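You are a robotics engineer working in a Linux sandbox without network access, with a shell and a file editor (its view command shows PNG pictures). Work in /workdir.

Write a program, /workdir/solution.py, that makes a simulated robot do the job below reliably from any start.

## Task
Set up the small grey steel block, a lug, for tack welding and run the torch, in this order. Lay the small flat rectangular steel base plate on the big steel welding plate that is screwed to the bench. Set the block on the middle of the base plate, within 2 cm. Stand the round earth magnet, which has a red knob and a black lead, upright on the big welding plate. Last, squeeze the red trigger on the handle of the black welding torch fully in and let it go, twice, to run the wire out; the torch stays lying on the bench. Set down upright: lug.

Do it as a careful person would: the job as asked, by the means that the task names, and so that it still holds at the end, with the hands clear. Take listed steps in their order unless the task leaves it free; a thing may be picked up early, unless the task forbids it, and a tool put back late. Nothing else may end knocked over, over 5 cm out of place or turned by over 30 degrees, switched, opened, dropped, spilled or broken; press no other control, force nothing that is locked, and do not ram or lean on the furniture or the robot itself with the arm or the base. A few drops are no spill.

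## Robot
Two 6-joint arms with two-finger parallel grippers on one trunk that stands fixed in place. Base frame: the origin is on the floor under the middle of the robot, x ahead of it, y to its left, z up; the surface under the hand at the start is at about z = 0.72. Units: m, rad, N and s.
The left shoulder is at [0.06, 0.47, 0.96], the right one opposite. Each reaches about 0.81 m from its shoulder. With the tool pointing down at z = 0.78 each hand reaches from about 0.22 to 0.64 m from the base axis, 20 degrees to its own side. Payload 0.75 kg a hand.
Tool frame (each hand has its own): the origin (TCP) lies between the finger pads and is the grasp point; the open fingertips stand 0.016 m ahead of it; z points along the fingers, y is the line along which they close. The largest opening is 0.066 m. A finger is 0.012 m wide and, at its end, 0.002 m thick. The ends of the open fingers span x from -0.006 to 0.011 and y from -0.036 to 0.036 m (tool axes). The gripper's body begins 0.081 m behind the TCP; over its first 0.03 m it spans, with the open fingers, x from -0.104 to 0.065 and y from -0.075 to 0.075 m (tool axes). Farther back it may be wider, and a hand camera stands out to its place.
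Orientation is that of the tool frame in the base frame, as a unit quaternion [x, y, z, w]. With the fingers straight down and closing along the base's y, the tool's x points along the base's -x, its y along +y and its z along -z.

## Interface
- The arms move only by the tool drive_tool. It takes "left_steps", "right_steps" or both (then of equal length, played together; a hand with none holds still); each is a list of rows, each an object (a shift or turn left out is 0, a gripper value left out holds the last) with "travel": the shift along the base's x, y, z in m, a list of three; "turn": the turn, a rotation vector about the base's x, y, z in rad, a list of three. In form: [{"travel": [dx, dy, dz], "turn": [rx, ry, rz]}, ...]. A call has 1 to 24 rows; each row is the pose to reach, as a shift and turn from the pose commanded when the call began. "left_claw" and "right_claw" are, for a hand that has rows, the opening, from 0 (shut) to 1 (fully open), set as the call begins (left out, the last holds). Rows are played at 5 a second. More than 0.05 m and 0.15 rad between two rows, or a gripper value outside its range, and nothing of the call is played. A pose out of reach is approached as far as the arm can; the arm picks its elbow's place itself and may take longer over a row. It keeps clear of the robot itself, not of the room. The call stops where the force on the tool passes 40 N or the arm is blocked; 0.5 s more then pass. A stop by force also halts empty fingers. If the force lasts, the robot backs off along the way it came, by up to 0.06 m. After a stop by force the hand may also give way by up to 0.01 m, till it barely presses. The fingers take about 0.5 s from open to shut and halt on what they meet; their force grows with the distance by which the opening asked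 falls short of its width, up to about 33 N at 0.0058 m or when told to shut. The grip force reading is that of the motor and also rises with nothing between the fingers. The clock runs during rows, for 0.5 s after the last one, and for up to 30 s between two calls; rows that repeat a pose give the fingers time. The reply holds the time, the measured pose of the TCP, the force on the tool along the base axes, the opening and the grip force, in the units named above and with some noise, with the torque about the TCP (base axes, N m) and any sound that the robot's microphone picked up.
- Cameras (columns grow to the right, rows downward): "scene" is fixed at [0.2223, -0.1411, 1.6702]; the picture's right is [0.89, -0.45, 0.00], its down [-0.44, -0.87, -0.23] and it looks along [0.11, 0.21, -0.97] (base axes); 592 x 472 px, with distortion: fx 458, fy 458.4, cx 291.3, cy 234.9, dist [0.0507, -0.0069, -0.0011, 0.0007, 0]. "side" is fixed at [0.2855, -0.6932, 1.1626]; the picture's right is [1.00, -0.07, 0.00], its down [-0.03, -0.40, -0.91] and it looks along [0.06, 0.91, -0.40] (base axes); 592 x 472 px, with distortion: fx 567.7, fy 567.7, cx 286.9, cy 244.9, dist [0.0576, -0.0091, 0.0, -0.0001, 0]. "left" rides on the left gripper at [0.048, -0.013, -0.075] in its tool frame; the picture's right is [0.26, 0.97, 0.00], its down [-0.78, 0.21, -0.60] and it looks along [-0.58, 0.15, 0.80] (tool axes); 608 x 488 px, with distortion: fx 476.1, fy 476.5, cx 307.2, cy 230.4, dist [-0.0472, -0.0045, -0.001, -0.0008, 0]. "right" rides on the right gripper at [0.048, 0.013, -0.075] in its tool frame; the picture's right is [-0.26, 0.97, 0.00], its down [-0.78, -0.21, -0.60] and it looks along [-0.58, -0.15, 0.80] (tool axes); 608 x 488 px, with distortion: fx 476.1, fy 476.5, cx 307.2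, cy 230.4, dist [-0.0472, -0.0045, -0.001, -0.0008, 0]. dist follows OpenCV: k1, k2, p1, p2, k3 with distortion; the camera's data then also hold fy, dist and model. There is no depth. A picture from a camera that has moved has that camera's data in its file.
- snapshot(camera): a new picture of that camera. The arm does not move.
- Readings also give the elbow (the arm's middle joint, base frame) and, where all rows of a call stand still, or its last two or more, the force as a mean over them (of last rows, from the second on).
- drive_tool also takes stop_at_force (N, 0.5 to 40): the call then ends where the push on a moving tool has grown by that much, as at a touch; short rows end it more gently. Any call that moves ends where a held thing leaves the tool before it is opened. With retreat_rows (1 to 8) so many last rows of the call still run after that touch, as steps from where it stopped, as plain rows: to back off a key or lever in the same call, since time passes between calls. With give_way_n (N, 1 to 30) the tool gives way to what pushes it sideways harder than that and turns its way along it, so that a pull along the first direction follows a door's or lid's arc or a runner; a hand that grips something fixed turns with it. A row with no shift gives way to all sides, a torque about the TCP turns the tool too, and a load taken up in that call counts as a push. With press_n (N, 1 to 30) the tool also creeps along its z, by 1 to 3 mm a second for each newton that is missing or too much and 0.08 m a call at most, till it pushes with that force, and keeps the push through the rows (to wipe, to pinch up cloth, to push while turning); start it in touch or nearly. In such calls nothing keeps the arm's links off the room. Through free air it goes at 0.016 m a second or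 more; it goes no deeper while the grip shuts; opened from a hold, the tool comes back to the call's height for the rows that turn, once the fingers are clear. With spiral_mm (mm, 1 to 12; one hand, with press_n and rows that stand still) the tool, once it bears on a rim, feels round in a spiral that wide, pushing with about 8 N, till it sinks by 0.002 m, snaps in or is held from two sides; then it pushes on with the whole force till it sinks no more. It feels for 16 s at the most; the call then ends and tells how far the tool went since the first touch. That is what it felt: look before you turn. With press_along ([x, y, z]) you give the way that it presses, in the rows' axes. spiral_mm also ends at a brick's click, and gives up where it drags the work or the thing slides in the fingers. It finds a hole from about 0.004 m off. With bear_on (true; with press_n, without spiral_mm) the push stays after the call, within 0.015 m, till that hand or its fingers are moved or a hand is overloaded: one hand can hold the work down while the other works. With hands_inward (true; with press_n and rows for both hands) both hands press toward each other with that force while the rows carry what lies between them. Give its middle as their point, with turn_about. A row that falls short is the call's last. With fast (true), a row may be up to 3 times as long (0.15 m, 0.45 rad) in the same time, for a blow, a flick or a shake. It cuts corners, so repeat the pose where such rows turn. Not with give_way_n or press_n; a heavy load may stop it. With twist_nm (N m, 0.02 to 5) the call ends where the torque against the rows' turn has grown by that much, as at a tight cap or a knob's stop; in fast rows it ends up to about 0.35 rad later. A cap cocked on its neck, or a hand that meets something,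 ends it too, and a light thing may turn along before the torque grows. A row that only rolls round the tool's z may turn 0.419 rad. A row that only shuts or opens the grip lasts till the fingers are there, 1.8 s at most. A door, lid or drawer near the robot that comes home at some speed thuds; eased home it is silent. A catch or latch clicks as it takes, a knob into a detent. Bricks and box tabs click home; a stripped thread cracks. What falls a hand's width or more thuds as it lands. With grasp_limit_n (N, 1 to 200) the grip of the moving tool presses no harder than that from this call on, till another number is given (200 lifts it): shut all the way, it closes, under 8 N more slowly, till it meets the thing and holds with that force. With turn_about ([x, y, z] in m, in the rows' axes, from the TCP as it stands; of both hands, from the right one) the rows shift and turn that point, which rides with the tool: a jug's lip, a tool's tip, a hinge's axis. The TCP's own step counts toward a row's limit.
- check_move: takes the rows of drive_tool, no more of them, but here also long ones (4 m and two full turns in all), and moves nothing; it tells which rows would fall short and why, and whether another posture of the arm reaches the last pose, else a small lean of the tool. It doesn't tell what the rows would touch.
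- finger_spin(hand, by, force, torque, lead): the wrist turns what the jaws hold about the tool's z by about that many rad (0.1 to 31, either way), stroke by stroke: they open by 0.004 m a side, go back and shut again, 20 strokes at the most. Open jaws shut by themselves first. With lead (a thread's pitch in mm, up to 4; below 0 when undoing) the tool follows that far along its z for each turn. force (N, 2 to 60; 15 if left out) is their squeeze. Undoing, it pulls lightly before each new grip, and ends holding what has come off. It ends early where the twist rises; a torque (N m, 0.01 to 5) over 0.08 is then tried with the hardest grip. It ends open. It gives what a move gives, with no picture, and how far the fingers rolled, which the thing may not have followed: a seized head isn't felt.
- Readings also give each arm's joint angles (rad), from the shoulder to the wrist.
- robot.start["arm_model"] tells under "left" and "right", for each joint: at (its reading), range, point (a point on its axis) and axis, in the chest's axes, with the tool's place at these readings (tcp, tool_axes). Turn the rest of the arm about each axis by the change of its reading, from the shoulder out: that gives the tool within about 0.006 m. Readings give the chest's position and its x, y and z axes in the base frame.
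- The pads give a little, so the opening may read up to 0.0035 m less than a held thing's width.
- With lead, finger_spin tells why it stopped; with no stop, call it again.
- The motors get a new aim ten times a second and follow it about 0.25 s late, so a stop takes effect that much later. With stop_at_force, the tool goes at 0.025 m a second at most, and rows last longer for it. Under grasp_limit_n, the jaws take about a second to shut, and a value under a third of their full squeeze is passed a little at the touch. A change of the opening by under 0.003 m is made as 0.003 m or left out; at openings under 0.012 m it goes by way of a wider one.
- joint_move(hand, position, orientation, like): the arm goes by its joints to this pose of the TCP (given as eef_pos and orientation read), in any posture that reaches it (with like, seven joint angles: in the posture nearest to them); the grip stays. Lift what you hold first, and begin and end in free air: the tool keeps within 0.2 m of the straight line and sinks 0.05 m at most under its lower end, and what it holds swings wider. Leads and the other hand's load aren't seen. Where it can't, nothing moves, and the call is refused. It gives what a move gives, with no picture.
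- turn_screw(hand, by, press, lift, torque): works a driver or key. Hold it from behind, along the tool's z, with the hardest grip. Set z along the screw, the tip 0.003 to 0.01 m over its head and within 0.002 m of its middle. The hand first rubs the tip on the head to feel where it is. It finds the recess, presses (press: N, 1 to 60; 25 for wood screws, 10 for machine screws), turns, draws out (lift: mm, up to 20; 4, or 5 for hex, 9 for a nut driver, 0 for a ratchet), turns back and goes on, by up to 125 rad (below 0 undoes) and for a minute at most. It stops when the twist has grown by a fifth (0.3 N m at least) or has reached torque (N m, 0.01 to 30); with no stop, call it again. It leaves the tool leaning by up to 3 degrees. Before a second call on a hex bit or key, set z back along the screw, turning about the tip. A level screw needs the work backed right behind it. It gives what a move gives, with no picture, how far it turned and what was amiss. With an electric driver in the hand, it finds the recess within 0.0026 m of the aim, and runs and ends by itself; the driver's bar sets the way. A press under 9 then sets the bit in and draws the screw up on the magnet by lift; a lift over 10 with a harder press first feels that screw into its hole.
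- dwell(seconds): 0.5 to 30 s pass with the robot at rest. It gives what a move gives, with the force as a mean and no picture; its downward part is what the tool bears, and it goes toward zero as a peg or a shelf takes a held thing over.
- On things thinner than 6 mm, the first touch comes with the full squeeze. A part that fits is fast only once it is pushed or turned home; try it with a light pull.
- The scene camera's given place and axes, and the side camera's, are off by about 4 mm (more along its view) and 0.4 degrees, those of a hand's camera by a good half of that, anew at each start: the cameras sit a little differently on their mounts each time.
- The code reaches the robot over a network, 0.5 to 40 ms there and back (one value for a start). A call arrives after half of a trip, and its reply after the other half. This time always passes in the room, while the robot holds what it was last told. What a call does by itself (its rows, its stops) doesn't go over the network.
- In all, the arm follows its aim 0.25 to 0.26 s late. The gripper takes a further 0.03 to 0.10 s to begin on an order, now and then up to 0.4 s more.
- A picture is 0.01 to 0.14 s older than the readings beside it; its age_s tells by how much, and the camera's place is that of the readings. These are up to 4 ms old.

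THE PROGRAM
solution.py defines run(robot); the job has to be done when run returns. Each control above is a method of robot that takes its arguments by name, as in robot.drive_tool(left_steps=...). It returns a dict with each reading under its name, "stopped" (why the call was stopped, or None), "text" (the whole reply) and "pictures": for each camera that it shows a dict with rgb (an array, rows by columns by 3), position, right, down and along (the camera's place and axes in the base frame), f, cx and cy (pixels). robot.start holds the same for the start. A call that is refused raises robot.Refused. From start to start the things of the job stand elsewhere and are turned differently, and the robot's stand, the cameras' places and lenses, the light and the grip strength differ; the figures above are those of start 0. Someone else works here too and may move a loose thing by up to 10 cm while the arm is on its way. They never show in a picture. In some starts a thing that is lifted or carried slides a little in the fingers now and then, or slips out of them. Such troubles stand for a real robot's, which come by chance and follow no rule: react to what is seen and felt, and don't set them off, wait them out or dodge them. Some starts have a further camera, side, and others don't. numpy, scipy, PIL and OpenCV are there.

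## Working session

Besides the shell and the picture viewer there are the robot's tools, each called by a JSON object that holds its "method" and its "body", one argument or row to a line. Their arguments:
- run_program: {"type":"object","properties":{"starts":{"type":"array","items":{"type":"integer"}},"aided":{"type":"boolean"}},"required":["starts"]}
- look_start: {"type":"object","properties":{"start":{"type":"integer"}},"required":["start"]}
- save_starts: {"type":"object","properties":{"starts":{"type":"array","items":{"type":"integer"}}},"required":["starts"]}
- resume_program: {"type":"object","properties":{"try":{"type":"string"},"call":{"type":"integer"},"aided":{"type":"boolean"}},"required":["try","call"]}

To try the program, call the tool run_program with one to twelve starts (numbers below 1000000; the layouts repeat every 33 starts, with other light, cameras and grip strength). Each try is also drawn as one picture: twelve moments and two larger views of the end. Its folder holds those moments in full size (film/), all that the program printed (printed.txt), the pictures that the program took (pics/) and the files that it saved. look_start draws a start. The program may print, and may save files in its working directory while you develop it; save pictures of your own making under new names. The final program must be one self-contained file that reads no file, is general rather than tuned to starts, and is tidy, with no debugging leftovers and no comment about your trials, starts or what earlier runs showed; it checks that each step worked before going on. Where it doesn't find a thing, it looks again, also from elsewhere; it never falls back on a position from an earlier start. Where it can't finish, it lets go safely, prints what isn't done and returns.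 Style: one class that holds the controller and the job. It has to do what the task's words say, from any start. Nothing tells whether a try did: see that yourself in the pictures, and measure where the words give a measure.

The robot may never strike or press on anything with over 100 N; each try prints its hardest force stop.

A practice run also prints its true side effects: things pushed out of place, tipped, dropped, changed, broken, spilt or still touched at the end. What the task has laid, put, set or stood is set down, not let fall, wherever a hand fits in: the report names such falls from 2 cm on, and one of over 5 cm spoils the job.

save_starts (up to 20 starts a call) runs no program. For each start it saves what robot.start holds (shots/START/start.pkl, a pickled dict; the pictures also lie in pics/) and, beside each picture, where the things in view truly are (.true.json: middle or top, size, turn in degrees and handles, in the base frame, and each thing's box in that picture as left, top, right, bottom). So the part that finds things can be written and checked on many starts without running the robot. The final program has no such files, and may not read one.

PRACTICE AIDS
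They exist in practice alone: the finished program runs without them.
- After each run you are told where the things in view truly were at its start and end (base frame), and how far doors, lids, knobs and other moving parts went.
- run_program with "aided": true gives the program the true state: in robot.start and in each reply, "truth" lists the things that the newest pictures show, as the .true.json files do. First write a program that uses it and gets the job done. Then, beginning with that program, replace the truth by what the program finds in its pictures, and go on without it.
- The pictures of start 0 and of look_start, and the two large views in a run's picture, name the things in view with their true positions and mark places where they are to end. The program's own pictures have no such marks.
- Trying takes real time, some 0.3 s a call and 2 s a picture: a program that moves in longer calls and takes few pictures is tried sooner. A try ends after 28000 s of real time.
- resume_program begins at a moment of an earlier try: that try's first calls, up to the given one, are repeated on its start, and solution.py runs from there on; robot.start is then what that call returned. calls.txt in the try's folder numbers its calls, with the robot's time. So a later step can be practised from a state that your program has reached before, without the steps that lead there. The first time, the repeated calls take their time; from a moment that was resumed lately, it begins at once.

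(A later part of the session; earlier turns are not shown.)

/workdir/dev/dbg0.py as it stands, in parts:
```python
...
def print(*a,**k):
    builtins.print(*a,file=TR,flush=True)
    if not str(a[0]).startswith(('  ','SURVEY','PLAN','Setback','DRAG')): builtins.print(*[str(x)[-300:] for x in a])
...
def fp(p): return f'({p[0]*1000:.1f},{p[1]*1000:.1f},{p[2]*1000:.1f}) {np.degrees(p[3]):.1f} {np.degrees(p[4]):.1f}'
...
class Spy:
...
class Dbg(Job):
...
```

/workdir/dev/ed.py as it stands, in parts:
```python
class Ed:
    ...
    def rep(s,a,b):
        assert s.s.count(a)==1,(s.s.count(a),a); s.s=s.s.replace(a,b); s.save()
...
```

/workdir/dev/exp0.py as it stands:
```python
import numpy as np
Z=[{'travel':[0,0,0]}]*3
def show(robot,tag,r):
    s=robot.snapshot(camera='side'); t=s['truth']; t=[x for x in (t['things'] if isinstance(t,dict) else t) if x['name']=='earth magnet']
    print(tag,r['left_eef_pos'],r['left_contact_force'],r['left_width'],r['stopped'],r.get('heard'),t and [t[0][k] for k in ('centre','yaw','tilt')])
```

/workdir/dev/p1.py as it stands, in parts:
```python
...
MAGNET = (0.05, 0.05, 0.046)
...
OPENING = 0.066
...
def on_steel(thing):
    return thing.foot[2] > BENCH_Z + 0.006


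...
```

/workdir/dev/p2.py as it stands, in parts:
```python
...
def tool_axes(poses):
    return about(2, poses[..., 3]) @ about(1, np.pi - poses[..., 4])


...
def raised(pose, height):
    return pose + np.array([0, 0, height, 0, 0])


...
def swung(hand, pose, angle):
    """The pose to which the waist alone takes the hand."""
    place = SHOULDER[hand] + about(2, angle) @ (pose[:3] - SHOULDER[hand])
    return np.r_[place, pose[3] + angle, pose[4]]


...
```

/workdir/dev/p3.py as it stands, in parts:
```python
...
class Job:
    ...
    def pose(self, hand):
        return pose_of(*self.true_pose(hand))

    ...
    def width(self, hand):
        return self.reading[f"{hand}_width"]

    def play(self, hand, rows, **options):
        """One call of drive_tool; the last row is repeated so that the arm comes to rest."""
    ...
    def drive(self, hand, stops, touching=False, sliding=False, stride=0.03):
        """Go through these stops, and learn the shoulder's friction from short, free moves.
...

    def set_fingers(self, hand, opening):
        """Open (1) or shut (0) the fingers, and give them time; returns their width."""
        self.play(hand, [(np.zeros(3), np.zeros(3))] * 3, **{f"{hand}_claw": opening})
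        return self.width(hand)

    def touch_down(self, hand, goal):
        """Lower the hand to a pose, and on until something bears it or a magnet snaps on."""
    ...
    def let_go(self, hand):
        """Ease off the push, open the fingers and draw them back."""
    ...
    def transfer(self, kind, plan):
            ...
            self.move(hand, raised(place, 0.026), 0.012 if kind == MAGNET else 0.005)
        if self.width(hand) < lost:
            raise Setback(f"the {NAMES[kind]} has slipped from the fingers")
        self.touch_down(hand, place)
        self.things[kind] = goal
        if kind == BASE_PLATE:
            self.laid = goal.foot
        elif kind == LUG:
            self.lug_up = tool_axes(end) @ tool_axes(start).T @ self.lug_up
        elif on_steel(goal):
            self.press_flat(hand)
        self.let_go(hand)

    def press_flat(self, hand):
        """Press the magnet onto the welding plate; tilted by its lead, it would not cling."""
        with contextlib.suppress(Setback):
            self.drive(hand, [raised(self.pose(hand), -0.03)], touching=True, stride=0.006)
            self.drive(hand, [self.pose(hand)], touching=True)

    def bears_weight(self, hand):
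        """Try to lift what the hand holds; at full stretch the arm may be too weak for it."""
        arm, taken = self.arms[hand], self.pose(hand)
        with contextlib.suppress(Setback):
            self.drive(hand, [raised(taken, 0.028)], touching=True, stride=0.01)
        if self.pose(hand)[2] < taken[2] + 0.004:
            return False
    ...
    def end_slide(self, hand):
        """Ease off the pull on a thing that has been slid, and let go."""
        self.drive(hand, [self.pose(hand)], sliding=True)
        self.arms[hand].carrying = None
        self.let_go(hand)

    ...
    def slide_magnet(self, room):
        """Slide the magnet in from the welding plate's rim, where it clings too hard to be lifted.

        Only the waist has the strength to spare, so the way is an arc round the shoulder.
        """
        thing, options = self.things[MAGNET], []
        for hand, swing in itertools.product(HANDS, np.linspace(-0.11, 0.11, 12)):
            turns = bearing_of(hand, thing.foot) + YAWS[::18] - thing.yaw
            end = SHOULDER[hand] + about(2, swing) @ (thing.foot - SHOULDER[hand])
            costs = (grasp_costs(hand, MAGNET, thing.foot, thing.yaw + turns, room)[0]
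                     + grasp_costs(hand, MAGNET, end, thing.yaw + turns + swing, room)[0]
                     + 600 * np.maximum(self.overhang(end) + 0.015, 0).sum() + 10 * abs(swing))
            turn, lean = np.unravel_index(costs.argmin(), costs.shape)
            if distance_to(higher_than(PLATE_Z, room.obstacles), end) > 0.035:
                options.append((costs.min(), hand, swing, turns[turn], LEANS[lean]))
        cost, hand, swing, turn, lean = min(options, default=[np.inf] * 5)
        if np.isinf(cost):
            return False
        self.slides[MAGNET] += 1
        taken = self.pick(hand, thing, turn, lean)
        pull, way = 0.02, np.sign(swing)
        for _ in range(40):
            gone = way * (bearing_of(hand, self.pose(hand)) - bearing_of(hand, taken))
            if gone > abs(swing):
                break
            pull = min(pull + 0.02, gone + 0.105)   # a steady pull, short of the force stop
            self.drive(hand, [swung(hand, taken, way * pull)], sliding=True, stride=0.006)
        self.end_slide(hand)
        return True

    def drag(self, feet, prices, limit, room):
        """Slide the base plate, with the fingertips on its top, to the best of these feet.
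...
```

{"method": "resume_program", "body": {
  "try": "047_start247",
  "call": 286,
  "aided": true
}}

```text
start 247: the program ran to its end; ended at 1038 s after 83 calls; force stops 0; side effects: earth magnet is still touched; picture: runs/060_start247/film.png
truly, at the start (base frame, m): steel base plate middle [0.286, 0.053, 0.724], turned -86.0 degrees; welding plate top [0.65, 0.24, 0.732], turned -90.0 degrees; steel lug middle [0.427, 0.246, 0.735], turned 153.0 degrees; steel base plate top top [0.286, 0.053, 0.728], turned -86.0 degrees; earth magnet middle [0.624, -0.145, 0.743], turned -90.0 degrees; torch trigger middle [0.544, -0.207, 0.735], slid to -0.0 (shut 0.0, open 0.005); welding torch middle [0.535, -0.186, 0.735], turned -90.0 degrees; bench grinder start button middle [0.672, -0.249, 0.765], slid to -0.0 (shut 0.0, open 0.005); drive wheel middle [0.75, -0.165, 0.85], turned to 0.0 degrees (shut 0.0, open 360.0); bench grinder stop button middle [0.672, -0.293, 0.765], slid to -0.0 (shut 0.0, open 0.005); earth lead middle [0.646, -0.345, 0.74]
truly, at the end (base frame, m): steel base plate middle [0.598, 0.335, 0.736], turned -40.0 degrees; welding plate top [0.65, 0.24, 0.732], turned -90.0 degrees; steel lug middle [0.601, 0.338, 0.755], turned 160.0 degrees; steel base plate top top [0.598, 0.335, 0.74], turned -40.0 degrees; earth magnet middle [0.53, 0.152, 0.774], turned -65.0 degrees; torch trigger middle [0.541, -0.208, 0.735], slid to -0.0 (shut 0.0, open 0.005); pliers middle [0.652, 0.477, 0.728], turned 5.0 degrees; angle iron offcut middle [0.875, 0.15, 0.735], turned -96.0 degrees; earth lead middle [0.598, -0.195, 0.75]; welding torch middle [0.532, -0.188, 0.735], turned -88.0 degrees; drive wheel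 middle [0.75, -0.165, 0.85], turned to 0.0 degrees (shut 0.0, open 360.0); wire brush middle [0.635, 0.565, 0.74], turned 0.0 degrees; quench pot middle [0.885, -0.075, 0.773], turned -90.0 degrees; bench grinder start button middle [0.672, -0.249, 0.765], slid to -0.0 (shut 0.0, open 0.005)
truly, parts that move: torch trigger slides from 0 (shut) to 5 (open) mm: -0 at the start, -0 to -0 on the way, -0 at the end; bench grinder start button slides from 0 (shut) to 5 (open) mm: -0 at the start, -0 to -0 on the way, -0 at the end; drive wheel turns from 0 (shut) to 360 (open) degrees: 0 at the start, 0 to 0 on the way, 0 at the end; bench grinder stop button slides from 0 (shut) to 5 (open) mm: -0 at the start, -0 to -0 on the way, -0 at the end
flat [0.5644, 0.1391, 0.7678] [6.2, -2.6, 18.2] 0.0313 None None [[0.571, 0.127, 0.755], -56.0, 0]
dwell [0.5646, 0.1389, 0.7678] [1.6, -2.6, 19.0] 0.0313 None None [[0.571, 0.127, 0.755], -56.0, 0]
 pulled 7 [0.5461, 0.1488, 0.7776] [11.7, -9.7, -13.2] 0.0313 None None [[0.552, 0.138, 0.763], -57.0, 3]
flat [0.5499, 0.1465, 0.7683] [6.0, -4.4, 17.4] 0.0313 None None [[0.557, 0.135, 0.755], -57.0, 0]
rock [0.5506, 0.1458, 0.7677] [5.7, -3.7, 16.9] 0.0311 None None [[0.558, 0.134, 0.755], -57.0, 0]
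rock [0.55, 0.1466, 0.7676] [-9.6, 1.8, 14.0] 0.0313 None None [[0.557, 0.135, 0.755], -58.0, 0]
rock [0.5509, 0.1472, 0.767] [-9.7, 1.5, 17.0] 0.0313 None None [[0.557, 0.135, 0.756], -59.0, 1]
rock [0.5513, 0.1461, 0.7663] [8.2, -5.1, 15.6] 0.0313 None None [[0.558, 0.134, 0.755], -58.0, 0]
rock [0.5511, 0.1461, 0.7658] [9.4, -7.7, 13.6] 0.0313 None None [[0.558, 0.134, 0.755], -58.0, 0]
rock [0.5508, 0.1471, 0.7661] [-0.1, -0.8, 15.0] 0.0313 None None [[0.557, 0.136, 0.755], -59.0, 0]
rock [0.5509, 0.147, 0.7664] [-5.3, 1.9, 15.8] 0.0313 None None [[0.557, 0.136, 0.755], -58.0, 0]
rock [0.5516, 0.1466, 0.766] [2.7, -3.3, 15.2] 0.0313 None None [[0.558, 0.135, 0.755], -59.0, 0]
 pulled 7 [0.5345, 0.1564, 0.7791] [12.5, -8.9, -13.2] 0.0313 None None [[0.541, 0.145, 0.767], -59.0, 4]
flat [0.5382, 0.1564, 0.7664] [2.7, -1.7, 17.8] 0.0313 None None [[0.545, 0.145, 0.755], -59.0, 0]
soft [0.5369, 0.1584, 0.7598] [2.9, -2.0, 12.6] 0.0317 None None [[0.545, 0.145, 0.755], -64.0, 0]
hard [0.5369, 0.1584, 0.7598] [-2.9, -1.4, 12.5] 0.0313 None None [[0.545, 0.145, 0.755], -64.0, 0]
 pulled 7 [0.5226, 0.166, 0.7795] [14.4, -9.4, -13.8] 0.0311 None None [[0.53, 0.152, 0.774], -65.0, 3]
```

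```bash
cd /workdir; cat dev/exp0.py > solution.py; cat >> solution.py <<'E'
def run(robot):
    def mv(d,n=2,turn=(0,0,0),**kw):
        return robot.drive_tool(left_steps=[{'travel':[x*min(k+1,n-1)/(n-1) for x in d],'turn':[x*min(k+1,n-1)/(n-1) for x in turn]} for k in range(n)],**kw)
    def flat(F):
        for k in range(20):
            r=mv([-.001,.0006,-.005])
            if r['stopped'] or r['left_contact_force'][2]>F: break
        show(robot,'flat',r)
    flat(14)
    show(robot,'soft',robot.drive_tool(left_steps=Z*3,left_claw=0,grasp_limit_n=6))
    flat(14)
    show(robot,'soft',robot.drive_tool(left_steps=Z*3,left_claw=0,grasp_limit_n=3))
    flat(14)
    show(robot,'ajar',robot.drive_tool(left_steps=Z*2,left_claw=.54,grasp_limit_n=200))
    show(robot,'dwell',robot.dwell(seconds=2))
    for k in range(6): show(robot,'up',mv([0,0,.008]))
    show(robot,'open',robot.drive_tool(left_steps=Z*2,left_claw=1))
E
```

```text
(no output)
```

{"method": "resume_program", "body": {
  "try": "047_start247",
  "call": 286,
  "aided": true
}}

```text
start 247: the program ran to its end; ended at 987 s after 32 calls; force stops 0; side effects: none; picture: runs/061_start247/film.png
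truly, at the start (base frame, m): steel base plate middle [0.286, 0.053, 0.724], turned -86.0 degrees; welding plate top [0.65, 0.24, 0.732], turned -90.0 degrees; steel lug middle [0.427, 0.246, 0.735], turned 153.0 degrees; steel base plate top top [0.286, 0.053, 0.728], turned -86.0 degrees; earth magnet middle [0.624, -0.145, 0.743], turned -90.0 degrees; torch trigger middle [0.544, -0.207, 0.735], slid to -0.0 (shut 0.0, open 0.005); welding torch middle [0.535, -0.186, 0.735], turned -90.0 degrees; bench grinder start button middle [0.672, -0.249, 0.765], slid to -0.0 (shut 0.0, open 0.005); drive wheel middle [0.75, -0.165, 0.85], turned to 0.0 degrees (shut 0.0, open 360.0); bench grinder stop button middle [0.672, -0.293, 0.765], slid to -0.0 (shut 0.0, open 0.005); earth lead middle [0.646, -0.345, 0.74]
truly, at the end (base frame, m): steel base plate middle [0.598, 0.335, 0.736], turned -40.0 degrees; welding plate top [0.65, 0.24, 0.732], turned -90.0 degrees; steel lug middle [0.601, 0.338, 0.755], turned 160.0 degrees; steel base plate top top [0.598, 0.335, 0.74], turned -40.0 degrees; earth magnet middle [0.572, 0.126, 0.755], turned -74.0 degrees; torch trigger middle [0.541, -0.208, 0.735], slid to -0.0 (shut 0.0, open 0.005); pliers middle [0.652, 0.477, 0.728], turned 5.0 degrees; angle iron offcut middle [0.875, 0.15, 0.735], turned -96.0 degrees; welding torch middle [0.532, -0.188, 0.735], turned -88.0 degrees; drive wheel middle [0.75, -0.165, 0.85], turned to 0.0 degrees (shut 0.0, open 360.0); earth lead middle [0.616, -0.229, 0.746]; quench pot middle [0.885, -0.075, 0.773], turned -90.0 degrees; bench grinder start button middle [0.672, -0.249, 0.765], slid to -0.0 (shut 0.0, open 0.005); wire brush middle [0.635, 0.565, 0.74], turned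 0.0 degrees
truly, parts that move: torch trigger slides from 0 (shut) to 5 (open) mm: -0 at the start, -0 to -0 on the way, -0 at the end; bench grinder start button slides from 0 (shut) to 5 (open) mm: -0 at the start, -0 to -0 on the way, -0 at the end; drive wheel turns from 0 (shut) to 360 (open) degrees: 0 at the start, 0 to 0 on the way, 0 at the end; bench grinder stop button slides from 0 (shut) to 5 (open) mm: -0 at the start, -0 to -0 on the way, -0 at the end
flat [0.5629, 0.14, 0.7681] [4.0, -3.4, 14.5] 0.0313 None None [[0.57, 0.129, 0.755], -56.0, 0]
soft [0.5616, 0.1423, 0.7604] [4.9, -3.6, 7.9] 0.0317 None None [[0.57, 0.127, 0.755], -71.0, 0]
flat [0.5623, 0.1422, 0.7592] [5.1, -3.4, 14.3] 0.0317 None None [[0.57, 0.126, 0.755], -72.0, 0]
soft [0.5623, 0.1421, 0.7593] [3.8, -3.2, 13.8] 0.0317 None None [[0.57, 0.126, 0.755], -72.0, 0]
flat [0.5627, 0.1419, 0.759] [6.5, -4.1, 17.3] 0.0317 None None [[0.571, 0.126, 0.755], -72.0, 0]
ajar [0.5626, 0.1398, 0.7599] [6.3, -3.7, 0.5] 0.0356 None None [[0.572, 0.126, 0.755], -74.0, 0]
dwell [0.5625, 0.1401, 0.7597] [4.3, -3.3, 0.4] 0.0356 None None [[0.572, 0.126, 0.755], -74.0, 0]
up [0.5622, 0.1411, 0.759] [17.4, -11.7, 5.8] 0.0358 None None [[0.572, 0.126, 0.755], -74.0, 0]
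up [0.5587, 0.1446, 0.7589] [13.7, -10.0, 0.0] 0.0356 None None [[0.572, 0.126, 0.755], -74.0, 0]
up [0.5567, 0.1468, 0.7592] [9.7, -6.5, -1.1] 0.0356 None None [[0.572, 0.126, 0.755], -74.0, 0]
up [0.5535, 0.149, 0.7595] [14.1, -8.6, -5.5] 0.0356 None None [[0.572, 0.126, 0.755], -74.0, 0]
up [0.5508, 0.1512, 0.7599] [14.0, -8.2, -9.4] 0.0356 None None [[0.572, 0.126, 0.755], -74.0, 0]
up [0.5488, 0.1522, 0.7607] [8.5, -5.6, -9.9] 0.0356 None None [[0.572, 0.126, 0.755], -74.0, 0]
open [0.5484, 0.1522, 0.7618] [9.5, -6.8, -9.6] 0.0655 None None [[0.572, 0.126, 0.755], -74.0, 0]
```

```bash
cd /workdir; cat dev/exp0.py > solution.py; cat >> solution.py <<'E'
def run(robot):
    def mv(d,n=2,turn=(0,0,0),**kw):
        return robot.drive_tool(left_steps=[{'travel':[x*min(k+1,n-1)/(n-1) for x in d],'turn':[x*min(k+1,n-1)/(n-1) for x in turn]} for k in range(n)],**kw)
    def flat(F):
        for k in range(20):
            r=mv([-.001,.0006,-.005])
            if r['stopped'] or r['left_contact_force'][2]>F: break
        show(robot,'flat',r)
    flat(14)
    show(robot,'ajar',robot.drive_tool(left_steps=Z*2,left_claw=.54))
    show(robot,'open',robot.drive_tool(left_steps=Z*2,left_claw=1))
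E
```

```text
(no output)
```

{"method": "resume_program", "body": {
  "try": "047_start247",
  "call": 286,
  "aided": true
}}

```text
start 247: the program ran to its end; ended at 972 s after 9 calls; force stops 0; side effects: none; picture: runs/062_start247/film.png
truly, at the start (base frame, m): steel base plate middle [0.286, 0.053, 0.724], turned -86.0 degrees; welding plate top [0.65, 0.24, 0.732], turned -90.0 degrees; steel lug middle [0.427, 0.246, 0.735], turned 153.0 degrees; steel base plate top top [0.286, 0.053, 0.728], turned -86.0 degrees; earth magnet middle [0.624, -0.145, 0.743], turned -90.0 degrees; torch trigger middle [0.544, -0.207, 0.735], slid to -0.0 (shut 0.0, open 0.005); welding torch middle [0.535, -0.186, 0.735], turned -90.0 degrees; bench grinder start button middle [0.672, -0.249, 0.765], slid to -0.0 (shut 0.0, open 0.005); drive wheel middle [0.75, -0.165, 0.85], turned to 0.0 degrees (shut 0.0, open 360.0); bench grinder stop button middle [0.672, -0.293, 0.765], slid to -0.0 (shut 0.0, open 0.005); earth lead middle [0.646, -0.345, 0.74]
truly, at the end (base frame, m): steel base plate middle [0.598, 0.335, 0.736], turned -40.0 degrees; welding plate top [0.65, 0.24, 0.732], turned -90.0 degrees; steel lug middle [0.601, 0.338, 0.755], turned 160.0 degrees; steel base plate top top [0.598, 0.335, 0.74], turned -40.0 degrees; earth magnet middle [0.587, 0.056, 0.76], turned -83.0 degrees; torch trigger middle [0.541, -0.208, 0.735], slid to -0.0 (shut 0.0, open 0.005); angle iron offcut middle [0.875, 0.15, 0.735], turned -96.0 degrees; pliers middle [0.652, 0.477, 0.728], turned 5.0 degrees; welding torch middle [0.532, -0.188, 0.735], turned -88.0 degrees; drive wheel middle [0.75, -0.165, 0.85], turned to 0.0 degrees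 (shut 0.0, open 360.0); quench pot middle [0.885, -0.075, 0.773], turned -90.0 degrees; earth lead middle [0.621, -0.257, 0.739]; bench grinder start button middle [0.672, -0.249, 0.765], slid to -0.0 (shut 0.0, open 0.005); wire brush middle [0.635, 0.565, 0.74], turned 0.0 degrees; bench grinder stop button middle [0.672, -0.293, 0.765], slid to -0.0 (shut 0.0, open 0.005)
truly, parts that move: torch trigger slides from 0 (shut) to 5 (open) mm: -0 at the start, -0 to -0 on the way, -0 at the end; bench grinder start button slides from 0 (shut) to 5 (open) mm: -0 at the start, -0 to -0 on the way, -0 at the end; drive wheel turns from 0 (shut) to 360 (open) degrees: 0 at the start, 0 to 0 on the way, 0 at the end; bench grinder stop button slides from 0 (shut) to 5 (open) mm: -0 at the start, -0 to -0 on the way, -0 at the end
flat [0.5629, 0.14, 0.7681] [3.4, -3.0, 14.2] 0.0313 None None [[0.57, 0.129, 0.755], -56.0, 0]
ajar [0.5606, 0.1369, 0.7678] [-12.1, 5.5, 0.9] 0.0353 None None [[0.587, 0.056, 0.76], -84.0, 16]
open [0.5615, 0.1366, 0.7681] [4.2, -1.4, -1.0] 0.0661 None None [[0.587, 0.056, 0.76], -83.0, 16]
```

```bash
cd /workdir/dev; cp old11/p3.py p3.py; cat ed.py; python - <<'E'
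from ed import Ed
e=Ed('p3.py')
e.rep('''    def set_fingers(self, hand, opening):
        """Open (1) or shut (0) the fingers, and give them time; returns their width."""
        self.play(hand, [(np.zeros(3), np.zeros(3))] * 3, **{f"{hand}_claw": opening})
''','''    def set_fingers(self, hand, opening, force=200):
        """Open (1) or shut (0) the fingers, and give them time; returns their width."""
        self.play(hand, [(np.zeros(3), np.zeros(3))] * 3, grasp_limit_n=force,
                  **{f"{hand}_claw": opening})
''')
e.rep('''            self.lug_up = tool_axes(end) @ tool_axes(start).T @ self.lug_up
        self.let_go(hand)
''','''            self.lug_up = tool_axes(end) @ tool_axes(start).T @ self.lug_up
        if kind == MAGNET and on_steel(goal):
            self.hold_flat(hand)
        self.let_go(hand)

    def hold_flat(self, hand):
        """Slide the fingers down the knob onto the magnet's foot, and part them a little there.

        Otherwise its lead may tip it and draw it off before it clings.
        """
        ajar, self.arms[hand].carrying = (self.width(hand) + 0.004) / OPENING, None
        low = raised(self.pose(hand), -0.024)
        with contextlib.suppress(Setback):
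            self.set_fingers(hand, 0.0, force=5)
            self.drive(hand, [low], touching=True, stride=0.006)
        self.set_fingers(hand, ajar)
''')
E
grep -n "def hold_flat" p3.py
cat p1.py p1b.py p2.py p3.py dbg0.py > ../solution.py; cat >> ../solution.py <<'E'
def run(robot):
    S=Spy(robot); J=Dbg(S); a=J.arms['left']; a.carrying=[J.pose('left')]; a.side=np.array([0,1.,1,0,0,0]); a.lead=a.side.copy()
    def shot(tag):
        S.snapshot(camera='side'); t=S.T['earth magnet']; builtins.print(tag,fp(J.pose('left')),J.reading['left_contact_force'],J.width('left'),t['centre'],t['yaw'],t['tilt'])
    sf=J.set_fingers
    def f(*x,**k):
        shot('before'); w=sf(*x,**k); shot('after %s'%(x,)); return w
    J.set_fingers=f
    J.hold_flat('left'); J.let_go('left'); shot('end')
E
```

```text
class Ed:
    def __init__(s,f): s.f=f; s.s=open(f).read()
    def rep(s,a,b):
        assert s.s.count(a)==1,(s.s.count(a),a); s.s=s.s.replace(a,b); s.save()
    def span(s,a,b,new):
        i=s.s.index(a); j=s.s.index(b,i); s.s=s.s[:i]+new+s.s[j:]; s.save()
    def save(s): open(s.f,'w').write(s.s)
516:    def hold_flat(self, hand):
```

{"method": "resume_program", "body": {
  "try": "047_start247",
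  "call": 287,
  "aided": true
}}

```text
start 247: the program ran to its end; ended at 993 s after 18 calls; force stops 0; side effects: none; picture: runs/063_start247/film.png
truly, at the start (base frame, m): steel base plate middle [0.286, 0.053, 0.724], turned -86.0 degrees; welding plate top [0.65, 0.24, 0.732], turned -90.0 degrees; steel lug middle [0.427, 0.246, 0.735], turned 153.0 degrees; steel base plate top top [0.286, 0.053, 0.728], turned -86.0 degrees; earth magnet middle [0.624, -0.145, 0.743], turned -90.0 degrees; torch trigger middle [0.544, -0.207, 0.735], slid to -0.0 (shut 0.0, open 0.005); welding torch middle [0.535, -0.186, 0.735], turned -90.0 degrees; bench grinder start button middle [0.672, -0.249, 0.765], slid to -0.0 (shut 0.0, open 0.005); drive wheel middle [0.75, -0.165, 0.85], turned to 0.0 degrees (shut 0.0, open 360.0); bench grinder stop button middle [0.672, -0.293, 0.765], slid to -0.0 (shut 0.0, open 0.005); earth lead middle [0.646, -0.345, 0.74]
truly, at the end (base frame, m): steel base plate middle [0.598, 0.335, 0.736], turned -40.0 degrees; welding plate top [0.65, 0.24, 0.732], turned -90.0 degrees; steel lug middle [0.601, 0.338, 0.755], turned 160.0 degrees; steel base plate top top [0.598, 0.335, 0.74], turned -40.0 degrees; earth magnet middle [0.574, 0.122, 0.755], turned -74.0 degrees; torch trigger middle [0.541, -0.208, 0.735], slid to -0.0 (shut 0.0, open 0.005); angle iron offcut middle [0.875, 0.15, 0.735], turned -96.0 degrees; pliers middle [0.652, 0.477, 0.728], turned 5.0 degrees; drive wheel middle [0.75, -0.165, 0.85], turned to 0.0 degrees (shut 0.0, open 360.0); welding torch middle [0.532, -0.188, 0.735], turned -88.0 degrees; earth lead middle [0.616, -0.23, 0.746]; quench pot middle [0.885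, -0.075, 0.773], turned -90.0 degrees; bench grinder start button middle [0.672, -0.249, 0.765], slid to -0.0 (shut 0.0, open 0.005); wire brush middle [0.635, 0.565, 0.74], turned 0.0 degrees
truly, parts that move: torch trigger slides from 0 (shut) to 5 (open) mm: -0 at the start, -0 to -0 on the way, -0 at the end; bench grinder start button slides from 0 (shut) to 5 (open) mm: -0 at the start, -0 to -0 on the way, -0 at the end; drive wheel turns from 0 (shut) to 360 (open) degrees: 0 at the start, 0 to 0 on the way, 0 at the end; bench grinder stop button slides from 0 (shut) to 5 (open) mm: -0 at the start, -0 to -0 on the way, -0 at the end
before (560.6,140.9,770.6) 120.1 -31.1 [-6.1, 0.6, 6.3] 0.0313 [0.566, 0.131, 0.757] -57.0 5
after ('left', 0.0) (561.1,141.3,769.0) 120.2 -30.9 [2.6, -2.5, 4.7] 0.032 [0.568, 0.128, 0.756] -64.0 2
before (566.1,138.8,758.9) 120.0 -32.0 [-16.7, 8.5, 17.8] 0.0315 [0.574, 0.123, 0.755] -74.0 0
after ('left', 0.5348484848484848) (566.3,138.5,759.7) 119.8 -32.3 [5.1, -2.5, 0.7] 0.0355 [0.574, 0.122, 0.755] -74.0 0
before (566.3,138.5,759.7) 119.8 -32.3 [5.1, -2.5, 0.7] 0.0355 [0.574, 0.122, 0.755] -74.0 0
after ('left', 1.0) (566.4,138.2,759.8) 119.7 -32.4 [4.1, -1.9, 0.2] 0.0661 [0.574, 0.122, 0.755] -74.0 0
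end (571.1,141.9,820.1) 120.4 -32.8 [12.0, -6.7, -6.7] 0.0661 [0.574, 0.122, 0.755] -74.0 0
```

```bash
cd /workdir/dev; cat p1.py p1b.py p2.py p3.py dbg0.py > ../solution.py; cat >> ../solution.py <<'E'
def run(robot):
    S=Spy(robot); J=Dbg(S); a=J.arms['left']; a.carrying=[J.pose('left')]; a.side=np.array([0,-1.,1,0,0,0]); a.lead=a.side.copy()
    def shot(tag):
        S.snapshot(camera='side'); t=S.T['earth magnet']; builtins.print(tag,fp(J.pose('left')),J.reading['left_contact_force'],J.width('left'),t['centre'],t['yaw'],t['tilt'])
    sf=J.set_fingers
    def f(*x,**k):
        shot('before'); w=sf(*x,**k); shot('after %s'%(x,)); return w
    J.set_fingers=f
    J.touch_down('left',raised(J.pose('left'),-.003))
    J.hold_flat('left'); J.let_go('left'); shot('end')
E
sed -n '150,165p' ../runs/046_start247/calls.txt | tr '\n' ';'
```

```text
150 528.6 s drive_tool;151 528.6 s snapshot;152 534.1 s drive_tool;153 537.4 s drive_tool;154 542.8 s drive_tool;155 546.1 s drive_tool;156 549.2 s drive_tool;157 549.2 s snapshot;158 553.7 s drive_tool;159 553.8 s snapshot;160 558.2 s drive_tool;161 561.4 s drive_tool;162 563.1 s drive_tool;163 568.5 s drive_tool;164 569.4 s drive_tool;165 574.7 s drive_tool;
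```

{"method": "resume_program", "body": {
  "try": "048_start247",
  "call": 279,
  "aided": true
}}

```text
start 247: the program ran to its end; ended at 971 s after 22 calls; force stops 0; side effects: none; picture: runs/064_start247/film.png
truly, at the start (base frame, m): steel base plate middle [0.286, 0.053, 0.724], turned -86.0 degrees; welding plate top [0.65, 0.24, 0.732], turned -90.0 degrees; steel lug middle [0.427, 0.246, 0.735], turned 153.0 degrees; steel base plate top top [0.286, 0.053, 0.728], turned -86.0 degrees; earth magnet middle [0.624, -0.145, 0.743], turned -90.0 degrees; torch trigger middle [0.544, -0.207, 0.735], slid to -0.0 (shut 0.0, open 0.005); welding torch middle [0.535, -0.186, 0.735], turned -90.0 degrees; bench grinder start button middle [0.672, -0.249, 0.765], slid to -0.0 (shut 0.0, open 0.005); drive wheel middle [0.75, -0.165, 0.85], turned to 0.0 degrees (shut 0.0, open 360.0); bench grinder stop button middle [0.672, -0.293, 0.765], slid to -0.0 (shut 0.0, open 0.005); earth lead middle [0.646, -0.345, 0.74]
truly, at the end (base frame, m): steel base plate middle [0.598, 0.335, 0.736], turned -40.0 degrees; welding plate top [0.65, 0.24, 0.732], turned -90.0 degrees; steel lug middle [0.601, 0.338, 0.755], turned 160.0 degrees; steel base plate top top [0.598, 0.335, 0.74], turned -40.0 degrees; earth magnet middle [0.609, 0.077, 0.76], turned -91.0 degrees; torch trigger middle [0.541, -0.208, 0.735], slid to -0.0 (shut 0.0, open 0.005); angle iron offcut middle [0.875, 0.15, 0.735], turned -96.0 degrees; drive wheel middle [0.75, -0.165, 0.85], turned to 0.0 degrees (shut 0.0, open 360.0); welding torch middle [0.532, -0.188, 0.735], turned -88.0 degrees; pliers middle [0.652, 0.477, 0.728], turned 5.0 degrees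; quench pot middle [0.885, -0.075, 0.773], turned -90.0 degrees; earth lead middle [0.621, -0.245, 0.738]; bench grinder start button middle [0.672, -0.249, 0.765], slid to -0.0 (shut 0.0, open 0.005); bench grinder stop button middle [0.672, -0.293, 0.765], slid to -0.0 (shut 0.0, open 0.005)
truly, parts that move: torch trigger slides from 0 (shut) to 5 (open) mm: -0 at the start, -0 to -0 on the way, -0 at the end; bench grinder start button slides from 0 (shut) to 5 (open) mm: -0 at the start, -0 to -0 on the way, -0 at the end; drive wheel turns from 0 (shut) to 360 (open) degrees: 0 at the start, 0 to 0 on the way, 0 at the end; bench grinder stop button slides from 0 (shut) to 5 (open) mm: -0 at the start, -0 to -0 on the way, -0 at the end
before (573.1,129.4,768.8) 170.4 -35.2 [-0.1, -2.6, 9.5] 0.0311 [0.582, 0.124, 0.755] -58.0 1
after ('left', 0.0) (573.2,129.8,767.9) 170.1 -35.3 [2.6, -3.9, 7.9] 0.0317 [0.582, 0.124, 0.755] -58.0 0
before (582.0,124.6,764.0) 170.6 -37.5 [-6.2, 4.0, 15.9] 0.0317 [0.591, 0.119, 0.755] -74.0 0
after ('left', 0.5318181818181817) (580.9,123.0,764.3) 170.4 -37.5 [-3.4, 1.1, 0.0] 0.0349 [0.596, 0.114, 0.755] -92.0 0
before (580.9,123.0,764.3) 170.4 -37.5 [-3.4, 1.1, 0.0] 0.0349 [0.596, 0.114, 0.755] -92.0 0
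after ('left', 1.0) (581.7,123.0,764.8) 170.3 -37.7 [4.3, -3.6, 0.0] 0.0661 [0.596, 0.099, 0.758] -91.0 10
end (586.4,125.2,828.3) 170.0 -41.2 [3.2, -2.5, -6.8] 0.0661 [0.609, 0.077, 0.76] -91.0 17
```

```bash
cd /workdir/dev; python - <<'E'
from ed import Ed
e=Ed('p3.py')
e.rep('''            self.drive(hand, [swung(hand, taken, way * pull)], sliding=True, stride=0.006)
        self.end_slide(hand)
''','''            self.drive(hand, [swung(hand, taken, way * pull)], sliding=True, stride=0.006)
        self.drive(hand, [self.pose(hand)], sliding=True)
        self.hold_flat(hand)
        self.let_go(hand)
''')
E
cat p1.py p1b.py p2.py p3.py dbg0.py > ../solution.py
```

```text
(no output)
```

{"method": "run_program", "body": {
  "starts": [280,313,346,379,412,445]
}}

```text
start 280: the program ran to its end; ended at 1484 s after 407 calls; force stops 0; side effects: earth magnet tipped; picture: runs/065_start280/film.png
truly, at the start (base frame, m): steel base plate middle [0.286, 0.053, 0.724], turned -85.0 degrees; welding plate top [0.65, 0.24, 0.732], turned -90.0 degrees; steel lug middle [0.427, 0.246, 0.735], turned 153.0 degrees; steel base plate top top [0.286, 0.053, 0.728], turned -85.0 degrees; earth magnet middle [0.624, -0.145, 0.743], turned -90.0 degrees; torch trigger middle [0.544, -0.206, 0.735], slid to -0.0 (shut 0.0, open 0.005); welding torch middle [0.535, -0.186, 0.735], turned -90.0 degrees; pliers middle [0.652, 0.477, 0.728], turned 5.0 degrees; bench grinder start button middle [0.672, -0.249, 0.765], slid to -0.0 (shut 0.0, open 0.005)
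truly, at the end (base frame, m): steel base plate middle [0.59, 0.341, 0.736], turned -40.0 degrees; welding plate top [0.65, 0.24, 0.732], turned -90.0 degrees; steel lug middle [0.598, 0.34, 0.755], turned 109.0 degrees; steel base plate top top [0.59, 0.341, 0.74], turned -40.0 degrees; earth magnet middle [0.294, -0.066, 0.746], turned -70.0 degrees; torch trigger middle [0.544, -0.207, 0.735], slid to -0.0 (shut 0.0, open 0.005)
truly, parts that move: torch trigger slides from 0 (shut) to 5 (open) mm: -0 at the start, -0 to -0 on the way, -0 at the end; bench grinder start button slides from 0 (shut) to 5 (open) mm: -0 at the start, -0 to -0 on the way, -0 at the end; drive wheel turns from 0 (shut) to 360 (open) degrees: 0 at the start, 0 to 0 on the way, 0 at the end; bench grinder stop button slides from 0 (shut) to 5 (open) mm: -0 at the start, -0 to -0 on the way, -0 at the end; welder power switch turns from 0 (shut) to 90 (open) degrees: 90 at the start, 90 to 90 on the way, 90 at the end; current dial turns from -60 (shut) to 60 (open) degrees: 0 at the start, 0 to 0 on the way, 0 at the end
Not done: standing the earth magnet on the welding plate; squeezing the torch's trigger twice.
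real 1506 calls 407 clock 1483.5

start 313: the program ran to its end; ended at 741 s after 210 calls; force stops 1, the hardest at 40 N; side effects: none; picture: runs/065_start313/film.png
truly, at the start (base frame, m): steel base plate middle [0.286, 0.053, 0.724], turned -86.0 degrees; welding plate top [0.65, 0.24, 0.732], turned -90.0 degrees; steel lug middle [0.427, 0.246, 0.735], turned 153.0 degrees; steel base plate top top [0.286, 0.053, 0.728], turned -86.0 degrees; earth magnet middle [0.624, -0.145, 0.743], turned -90.0 degrees; torch trigger middle [0.544, -0.207, 0.735], slid to -0.0 (shut 0.0, open 0.005); welding torch middle [0.535, -0.186, 0.735], turned -90.0 degrees; bench grinder start button middle [0.672, -0.249, 0.765], slid to -0.0 (shut 0.0, open 0.005); bench grinder stop button middle [0.672, -0.293, 0.765], slid to -0.0 (shut 0.0, open 0.005); drive wheel middle [0.75, -0.165, 0.85], turned to 0.0 degrees (shut 0.0, open 360.0)
truly, at the end (base frame, m): steel base plate middle [0.594, 0.338, 0.736], turned -40.0 degrees; welding plate top [0.65, 0.24, 0.732], turned -90.0 degrees; steel lug middle [0.597, 0.339, 0.755], turned 161.0 degrees; steel base plate top top [0.594, 0.338, 0.74], turned -40.0 degrees; earth magnet middle [0.572, 0.126, 0.755], turned -61.0 degrees; torch trigger middle [0.53, -0.207, 0.735], slid to -0.0 (shut 0.0, open 0.005)
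truly, parts that move: torch trigger slides from 0 (shut) to 5 (open) mm: -0 at the start, -0 to 5.1 on the way, -0 at the end; bench grinder start button slides from 0 (shut) to 5 (open) mm: -0 at the start, -0 to -0 on the way, -0 at the end; bench grinder stop button slides from 0 (shut) to 5 (open) mm: -0 at the start, -0 to -0 on the way, -0 at the end; drive wheel turns from 0 (shut) to 360 (open) degrees: 0 at the start, 0 to 0 on the way, 0 at the end; bench scale tare button slides from 0 (shut) to 2 (open) mm: -0 at the start, -0 to -0 on the way, -0 at the end
The job is done.
real 713 calls 210 clock 741.2

start 346: the program ran to its end; ended at 646 s after 187 calls; force stops 1, the hardest at 40 N; side effects: none; picture: runs/065_start346/film.png
truly, at the start (base frame, m): steel base plate middle [0.286, 0.053, 0.724], turned -86.0 degrees; welding plate top [0.65, 0.24, 0.732], turned -90.0 degrees; steel lug middle [0.427, 0.246, 0.735], turned 153.0 degrees; steel base plate top top [0.286, 0.053, 0.728], turned -86.0 degrees; earth magnet middle [0.624, -0.145, 0.743], turned -90.0 degrees; torch trigger middle [0.544, -0.207, 0.735], slid to -0.0 (shut 0.0, open 0.005); welding torch middle [0.535, -0.186, 0.735], turned -90.0 degrees; bench grinder start button middle [0.672, -0.249, 0.765], slid to -0.0 (shut 0.0, open 0.005); drive wheel middle [0.75, -0.165, 0.85], turned to 0.0 degrees (shut 0.0, open 360.0); bench grinder stop button middle [0.672, -0.293, 0.765], slid to -0.0 (shut 0.0, open 0.005); earth lead middle [0.646, -0.345, 0.74]
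truly, at the end (base frame, m): steel base plate middle [0.591, 0.339, 0.736], turned -40.0 degrees; welding plate top [0.65, 0.24, 0.732], turned -90.0 degrees; steel lug middle [0.595, 0.341, 0.755], turned 150.0 degrees; steel base plate top top [0.591, 0.339, 0.74], turned -40.0 degrees; earth magnet middle [0.565, 0.124, 0.755], turned -67.0 degrees; torch trigger middle [0.53, -0.207, 0.735], slid to -0.0 (shut 0.0, open 0.005)
truly, parts that move: torch trigger slides from 0 (shut) to 5 (open) mm: -0 at the start, -0 to 5.1 on the way, -0 at the end; bench grinder start button slides from 0 (shut) to 5 (open) mm: -0 at the start, -0 to -0 on the way, -0 at the end; drive wheel turns from 0 (shut) to 360 (open) degrees: 0 at the start, 0 to 0 on the way, 0 at the end; bench grinder stop button slides from 0 (shut) to 5 (open) mm: -0 at the start, -0 to -0 on the way, -0 at the end; bench scale tare button slides from 0 (shut) to 2 (open) mm: -0 at the start, -0 to -0 on the way, -0 at the end; welder power switch turns from 0 (shut) to 90 (open) degrees: 90 at the start, 90 to 90 on the way, 90 at the end; current dial turns from -60 (shut) to 60 (open) degrees: 0 at the start, 0 to 0 on the way, 0 at the end; trigger mode switch turns from 0 (shut) to 90 (open) degrees: 0 at the start, 0 to 0 on the way, 0 at the end
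The job is done.
real 658 calls 187 clock 645.7

start 379: the program ran to its end; ended at 1067 s after 310 calls; force stops 0; side effects: none; picture: runs/065_start379/film.png
truly, at the start (base frame, m): steel base plate middle [0.286, 0.053, 0.724], turned -86.0 degrees; welding plate top [0.65, 0.24, 0.732], turned -90.0 degrees; steel lug middle [0.427, 0.246, 0.735], turned 153.0 degrees; steel base plate top top [0.286, 0.053, 0.728], turned -86.0 degrees; earth magnet middle [0.624, -0.145, 0.743], turned -90.0 degrees; torch trigger middle [0.544, -0.207, 0.735], slid to -0.0 (shut 0.0, open 0.005); welding torch middle [0.535, -0.186, 0.735], turned -90.0 degrees; bench grinder start button middle [0.672, -0.249, 0.765], slid to -0.0 (shut 0.0, open 0.005); drive wheel middle [0.75, -0.165, 0.85], turned to 0.0 degrees (shut 0.0, open 360.0); bench grinder stop button middle [0.672, -0.293, 0.765], slid to -0.0 (shut 0.0, open 0.005)
truly, at the end (base frame, m): steel base plate middle [0.591, 0.317, 0.736], turned -170.0 degrees; welding plate top [0.65, 0.24, 0.732], turned -90.0 degrees; steel lug middle [0.59, 0.315, 0.755], turned 140.0 degrees; steel base plate top top [0.591, 0.317, 0.74], turned -170.0 degrees; earth magnet middle [0.569, 0.162, 0.755], turned -74.0 degrees; torch trigger middle [0.538, -0.207, 0.735], slid to -0.0 (shut 0.0, open 0.005)
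truly, parts that move: torch trigger slides from 0 (shut) to 5 (open) mm: -0 at the start, -0 to 5 on the way, -0 at the end; bench grinder start button slides from 0 (shut) to 5 (open) mm: -0 at the start, -0 to -0 on the way, -0 at the end; drive wheel turns from 0 (shut) to 360 (open) degrees: 0 at the start, 0 to 0 on the way, 0 at the end; bench grinder stop button slides from 0 (shut) to 5 (open) mm: -0 at the start, -0 to -0 on the way, -0 at the end; bench scale tare button slides from 0 (shut) to 2 (open) mm: -0 at the start, -0 to -0 on the way, -0 at the end; welder power switch turns from 0 (shut) to 90 (open) degrees: 90 at the start, 90 to 90 on the way, 90 at the end; current dial turns from -60 (shut) to 60 (open) degrees: 0 at the start, 0 to 0 on the way, 0 at the end; trigger mode switch turns from 0 (shut) to 90 (open) degrees: 0 at the start, 0 to 0 on the way, 0 at the end
The job is done.
real 1107 calls 310 clock 1067.1

start 412: the program ran to its end; ended at 949 s after 261 calls; force stops 1, the hardest at 40 N; side effects: none; picture: runs/065_start412/film.png
truly, at the start (base frame, m): steel base plate middle [0.286, 0.053, 0.724], turned -85.0 degrees; welding plate top [0.65, 0.24, 0.732], turned -90.0 degrees; steel lug middle [0.427, 0.246, 0.735], turned 153.0 degrees; steel base plate top top [0.286, 0.053, 0.728], turned -85.0 degrees; earth magnet middle [0.624, -0.145, 0.743], turned -90.0 degrees; torch trigger middle [0.544, -0.206, 0.735], slid to -0.0 (shut 0.0, open 0.005); welding torch middle [0.535, -0.186, 0.735], turned -90.0 degrees; bench grinder start button middle [0.672, -0.249, 0.765], slid to -0.0 (shut 0.0, open 0.005); drive wheel middle [0.75, -0.165, 0.85], turned to 0.0 degrees (shut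 0.0, open 360.0); bench grinder stop button middle [0.672, -0.293, 0.765], slid to -0.0 (shut 0.0, open 0.005)
truly, at the end (base frame, m): steel base plate middle [0.597, 0.337, 0.736], turned -40.0 degrees; welding plate top [0.65, 0.24, 0.732], turned -90.0 degrees; steel lug middle [0.601, 0.337, 0.755], turned 160.0 degrees; steel base plate top top [0.597, 0.337, 0.74], turned -40.0 degrees; earth magnet middle [0.578, 0.149, 0.755], turned -84.0 degrees; torch trigger middle [0.511, -0.214, 0.735], slid to -0.0 (shut 0.0, open 0.005)
truly, parts that move: torch trigger slides from 0 (shut) to 5 (open) mm: -0 at the start, -0 to 5 on the way, -0 at the end; bench grinder start button slides from 0 (shut) to 5 (open) mm: -0 at the start, -0 to -0 on the way, -0 at the end; drive wheel turns from 0 (shut) to 360 (open) degrees: 0 at the start, 0 to 0 on the way, 0 at the end; bench grinder stop button slides from 0 (shut) to 5 (open) mm: -0 at the start, -0 to -0 on the way, -0 at the end; bench scale tare button slides from 0 (shut) to 2 (open) mm: -0 at the start, -0 to -0 on the way, -0 at the end; welder power switch turns from 0 (shut) to 90 (open) degrees: 90 at the start, 90 to 90 on the way, 90 at the end; current dial turns from -60 (shut) to 60 (open) degrees: 0 at the start, 0 to 0 on the way, 0 at the end
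The job is done.
real 951 calls 261 clock 948.9

start 445: the program ran to its end; ended at 768 s after 221 calls; force stops 1, the hardest at 40 N; side effects: none; picture: runs/065_start445/film.png
truly, at the start (base frame, m): steel base plate middle [0.286, 0.053, 0.724], turned -86.0 degrees; welding plate top [0.65, 0.24, 0.732], turned -90.0 degrees; steel lug middle [0.427, 0.246, 0.735], turned 153.0 degrees; steel base plate top top [0.286, 0.053, 0.728], turned -86.0 degrees; earth magnet middle [0.624, -0.145, 0.743], turned -90.0 degrees; torch trigger middle [0.544, -0.207, 0.735], slid to -0.0 (shut 0.0, open 0.005); welding torch middle [0.535, -0.186, 0.735], turned -90.0 degrees; bench grinder start button middle [0.672, -0.249, 0.765], slid to -0.0 (shut 0.0, open 0.005); bench grinder stop button middle [0.672, -0.293, 0.765], slid to -0.0 (shut 0.0, open 0.005); drive wheel middle [0.75, -0.165, 0.85], turned to 0.0 degrees (shut 0.0, open 360.0); earth lead middle [0.646, -0.345, 0.74]
truly, at the end (base frame, m): steel base plate middle [0.594, 0.342, 0.736], turned -40.0 degrees; welding plate top [0.65, 0.24, 0.732], turned -90.0 degrees; steel lug middle [0.597, 0.343, 0.755], turned 150.0 degrees; steel base plate top top [0.594, 0.342, 0.74], turned -40.0 degrees; earth magnet middle [0.577, 0.124, 0.755], turned -73.0 degrees; torch trigger middle [0.536, -0.206, 0.735], slid to -0.0 (shut 0.0, open 0.005)
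truly, parts that move: torch trigger slides from 0 (shut) to 5 (open) mm: -0 at the start, -0 to 5 on the way, -0 at the end; bench grinder start button slides from 0 (shut) to 5 (open) mm: -0 at the start, -0 to -0 on the way, -0 at the end; bench grinder stop button slides from 0 (shut) to 5 (open) mm: -0 at the start, -0 to -0 on the way, -0 at the end; drive wheel turns from 0 (shut) to 360 (open) degrees: 0 at the start, 0 to 0 on the way, 0 at the end
The job is done.
real 790 calls 221 clock 767.5
```

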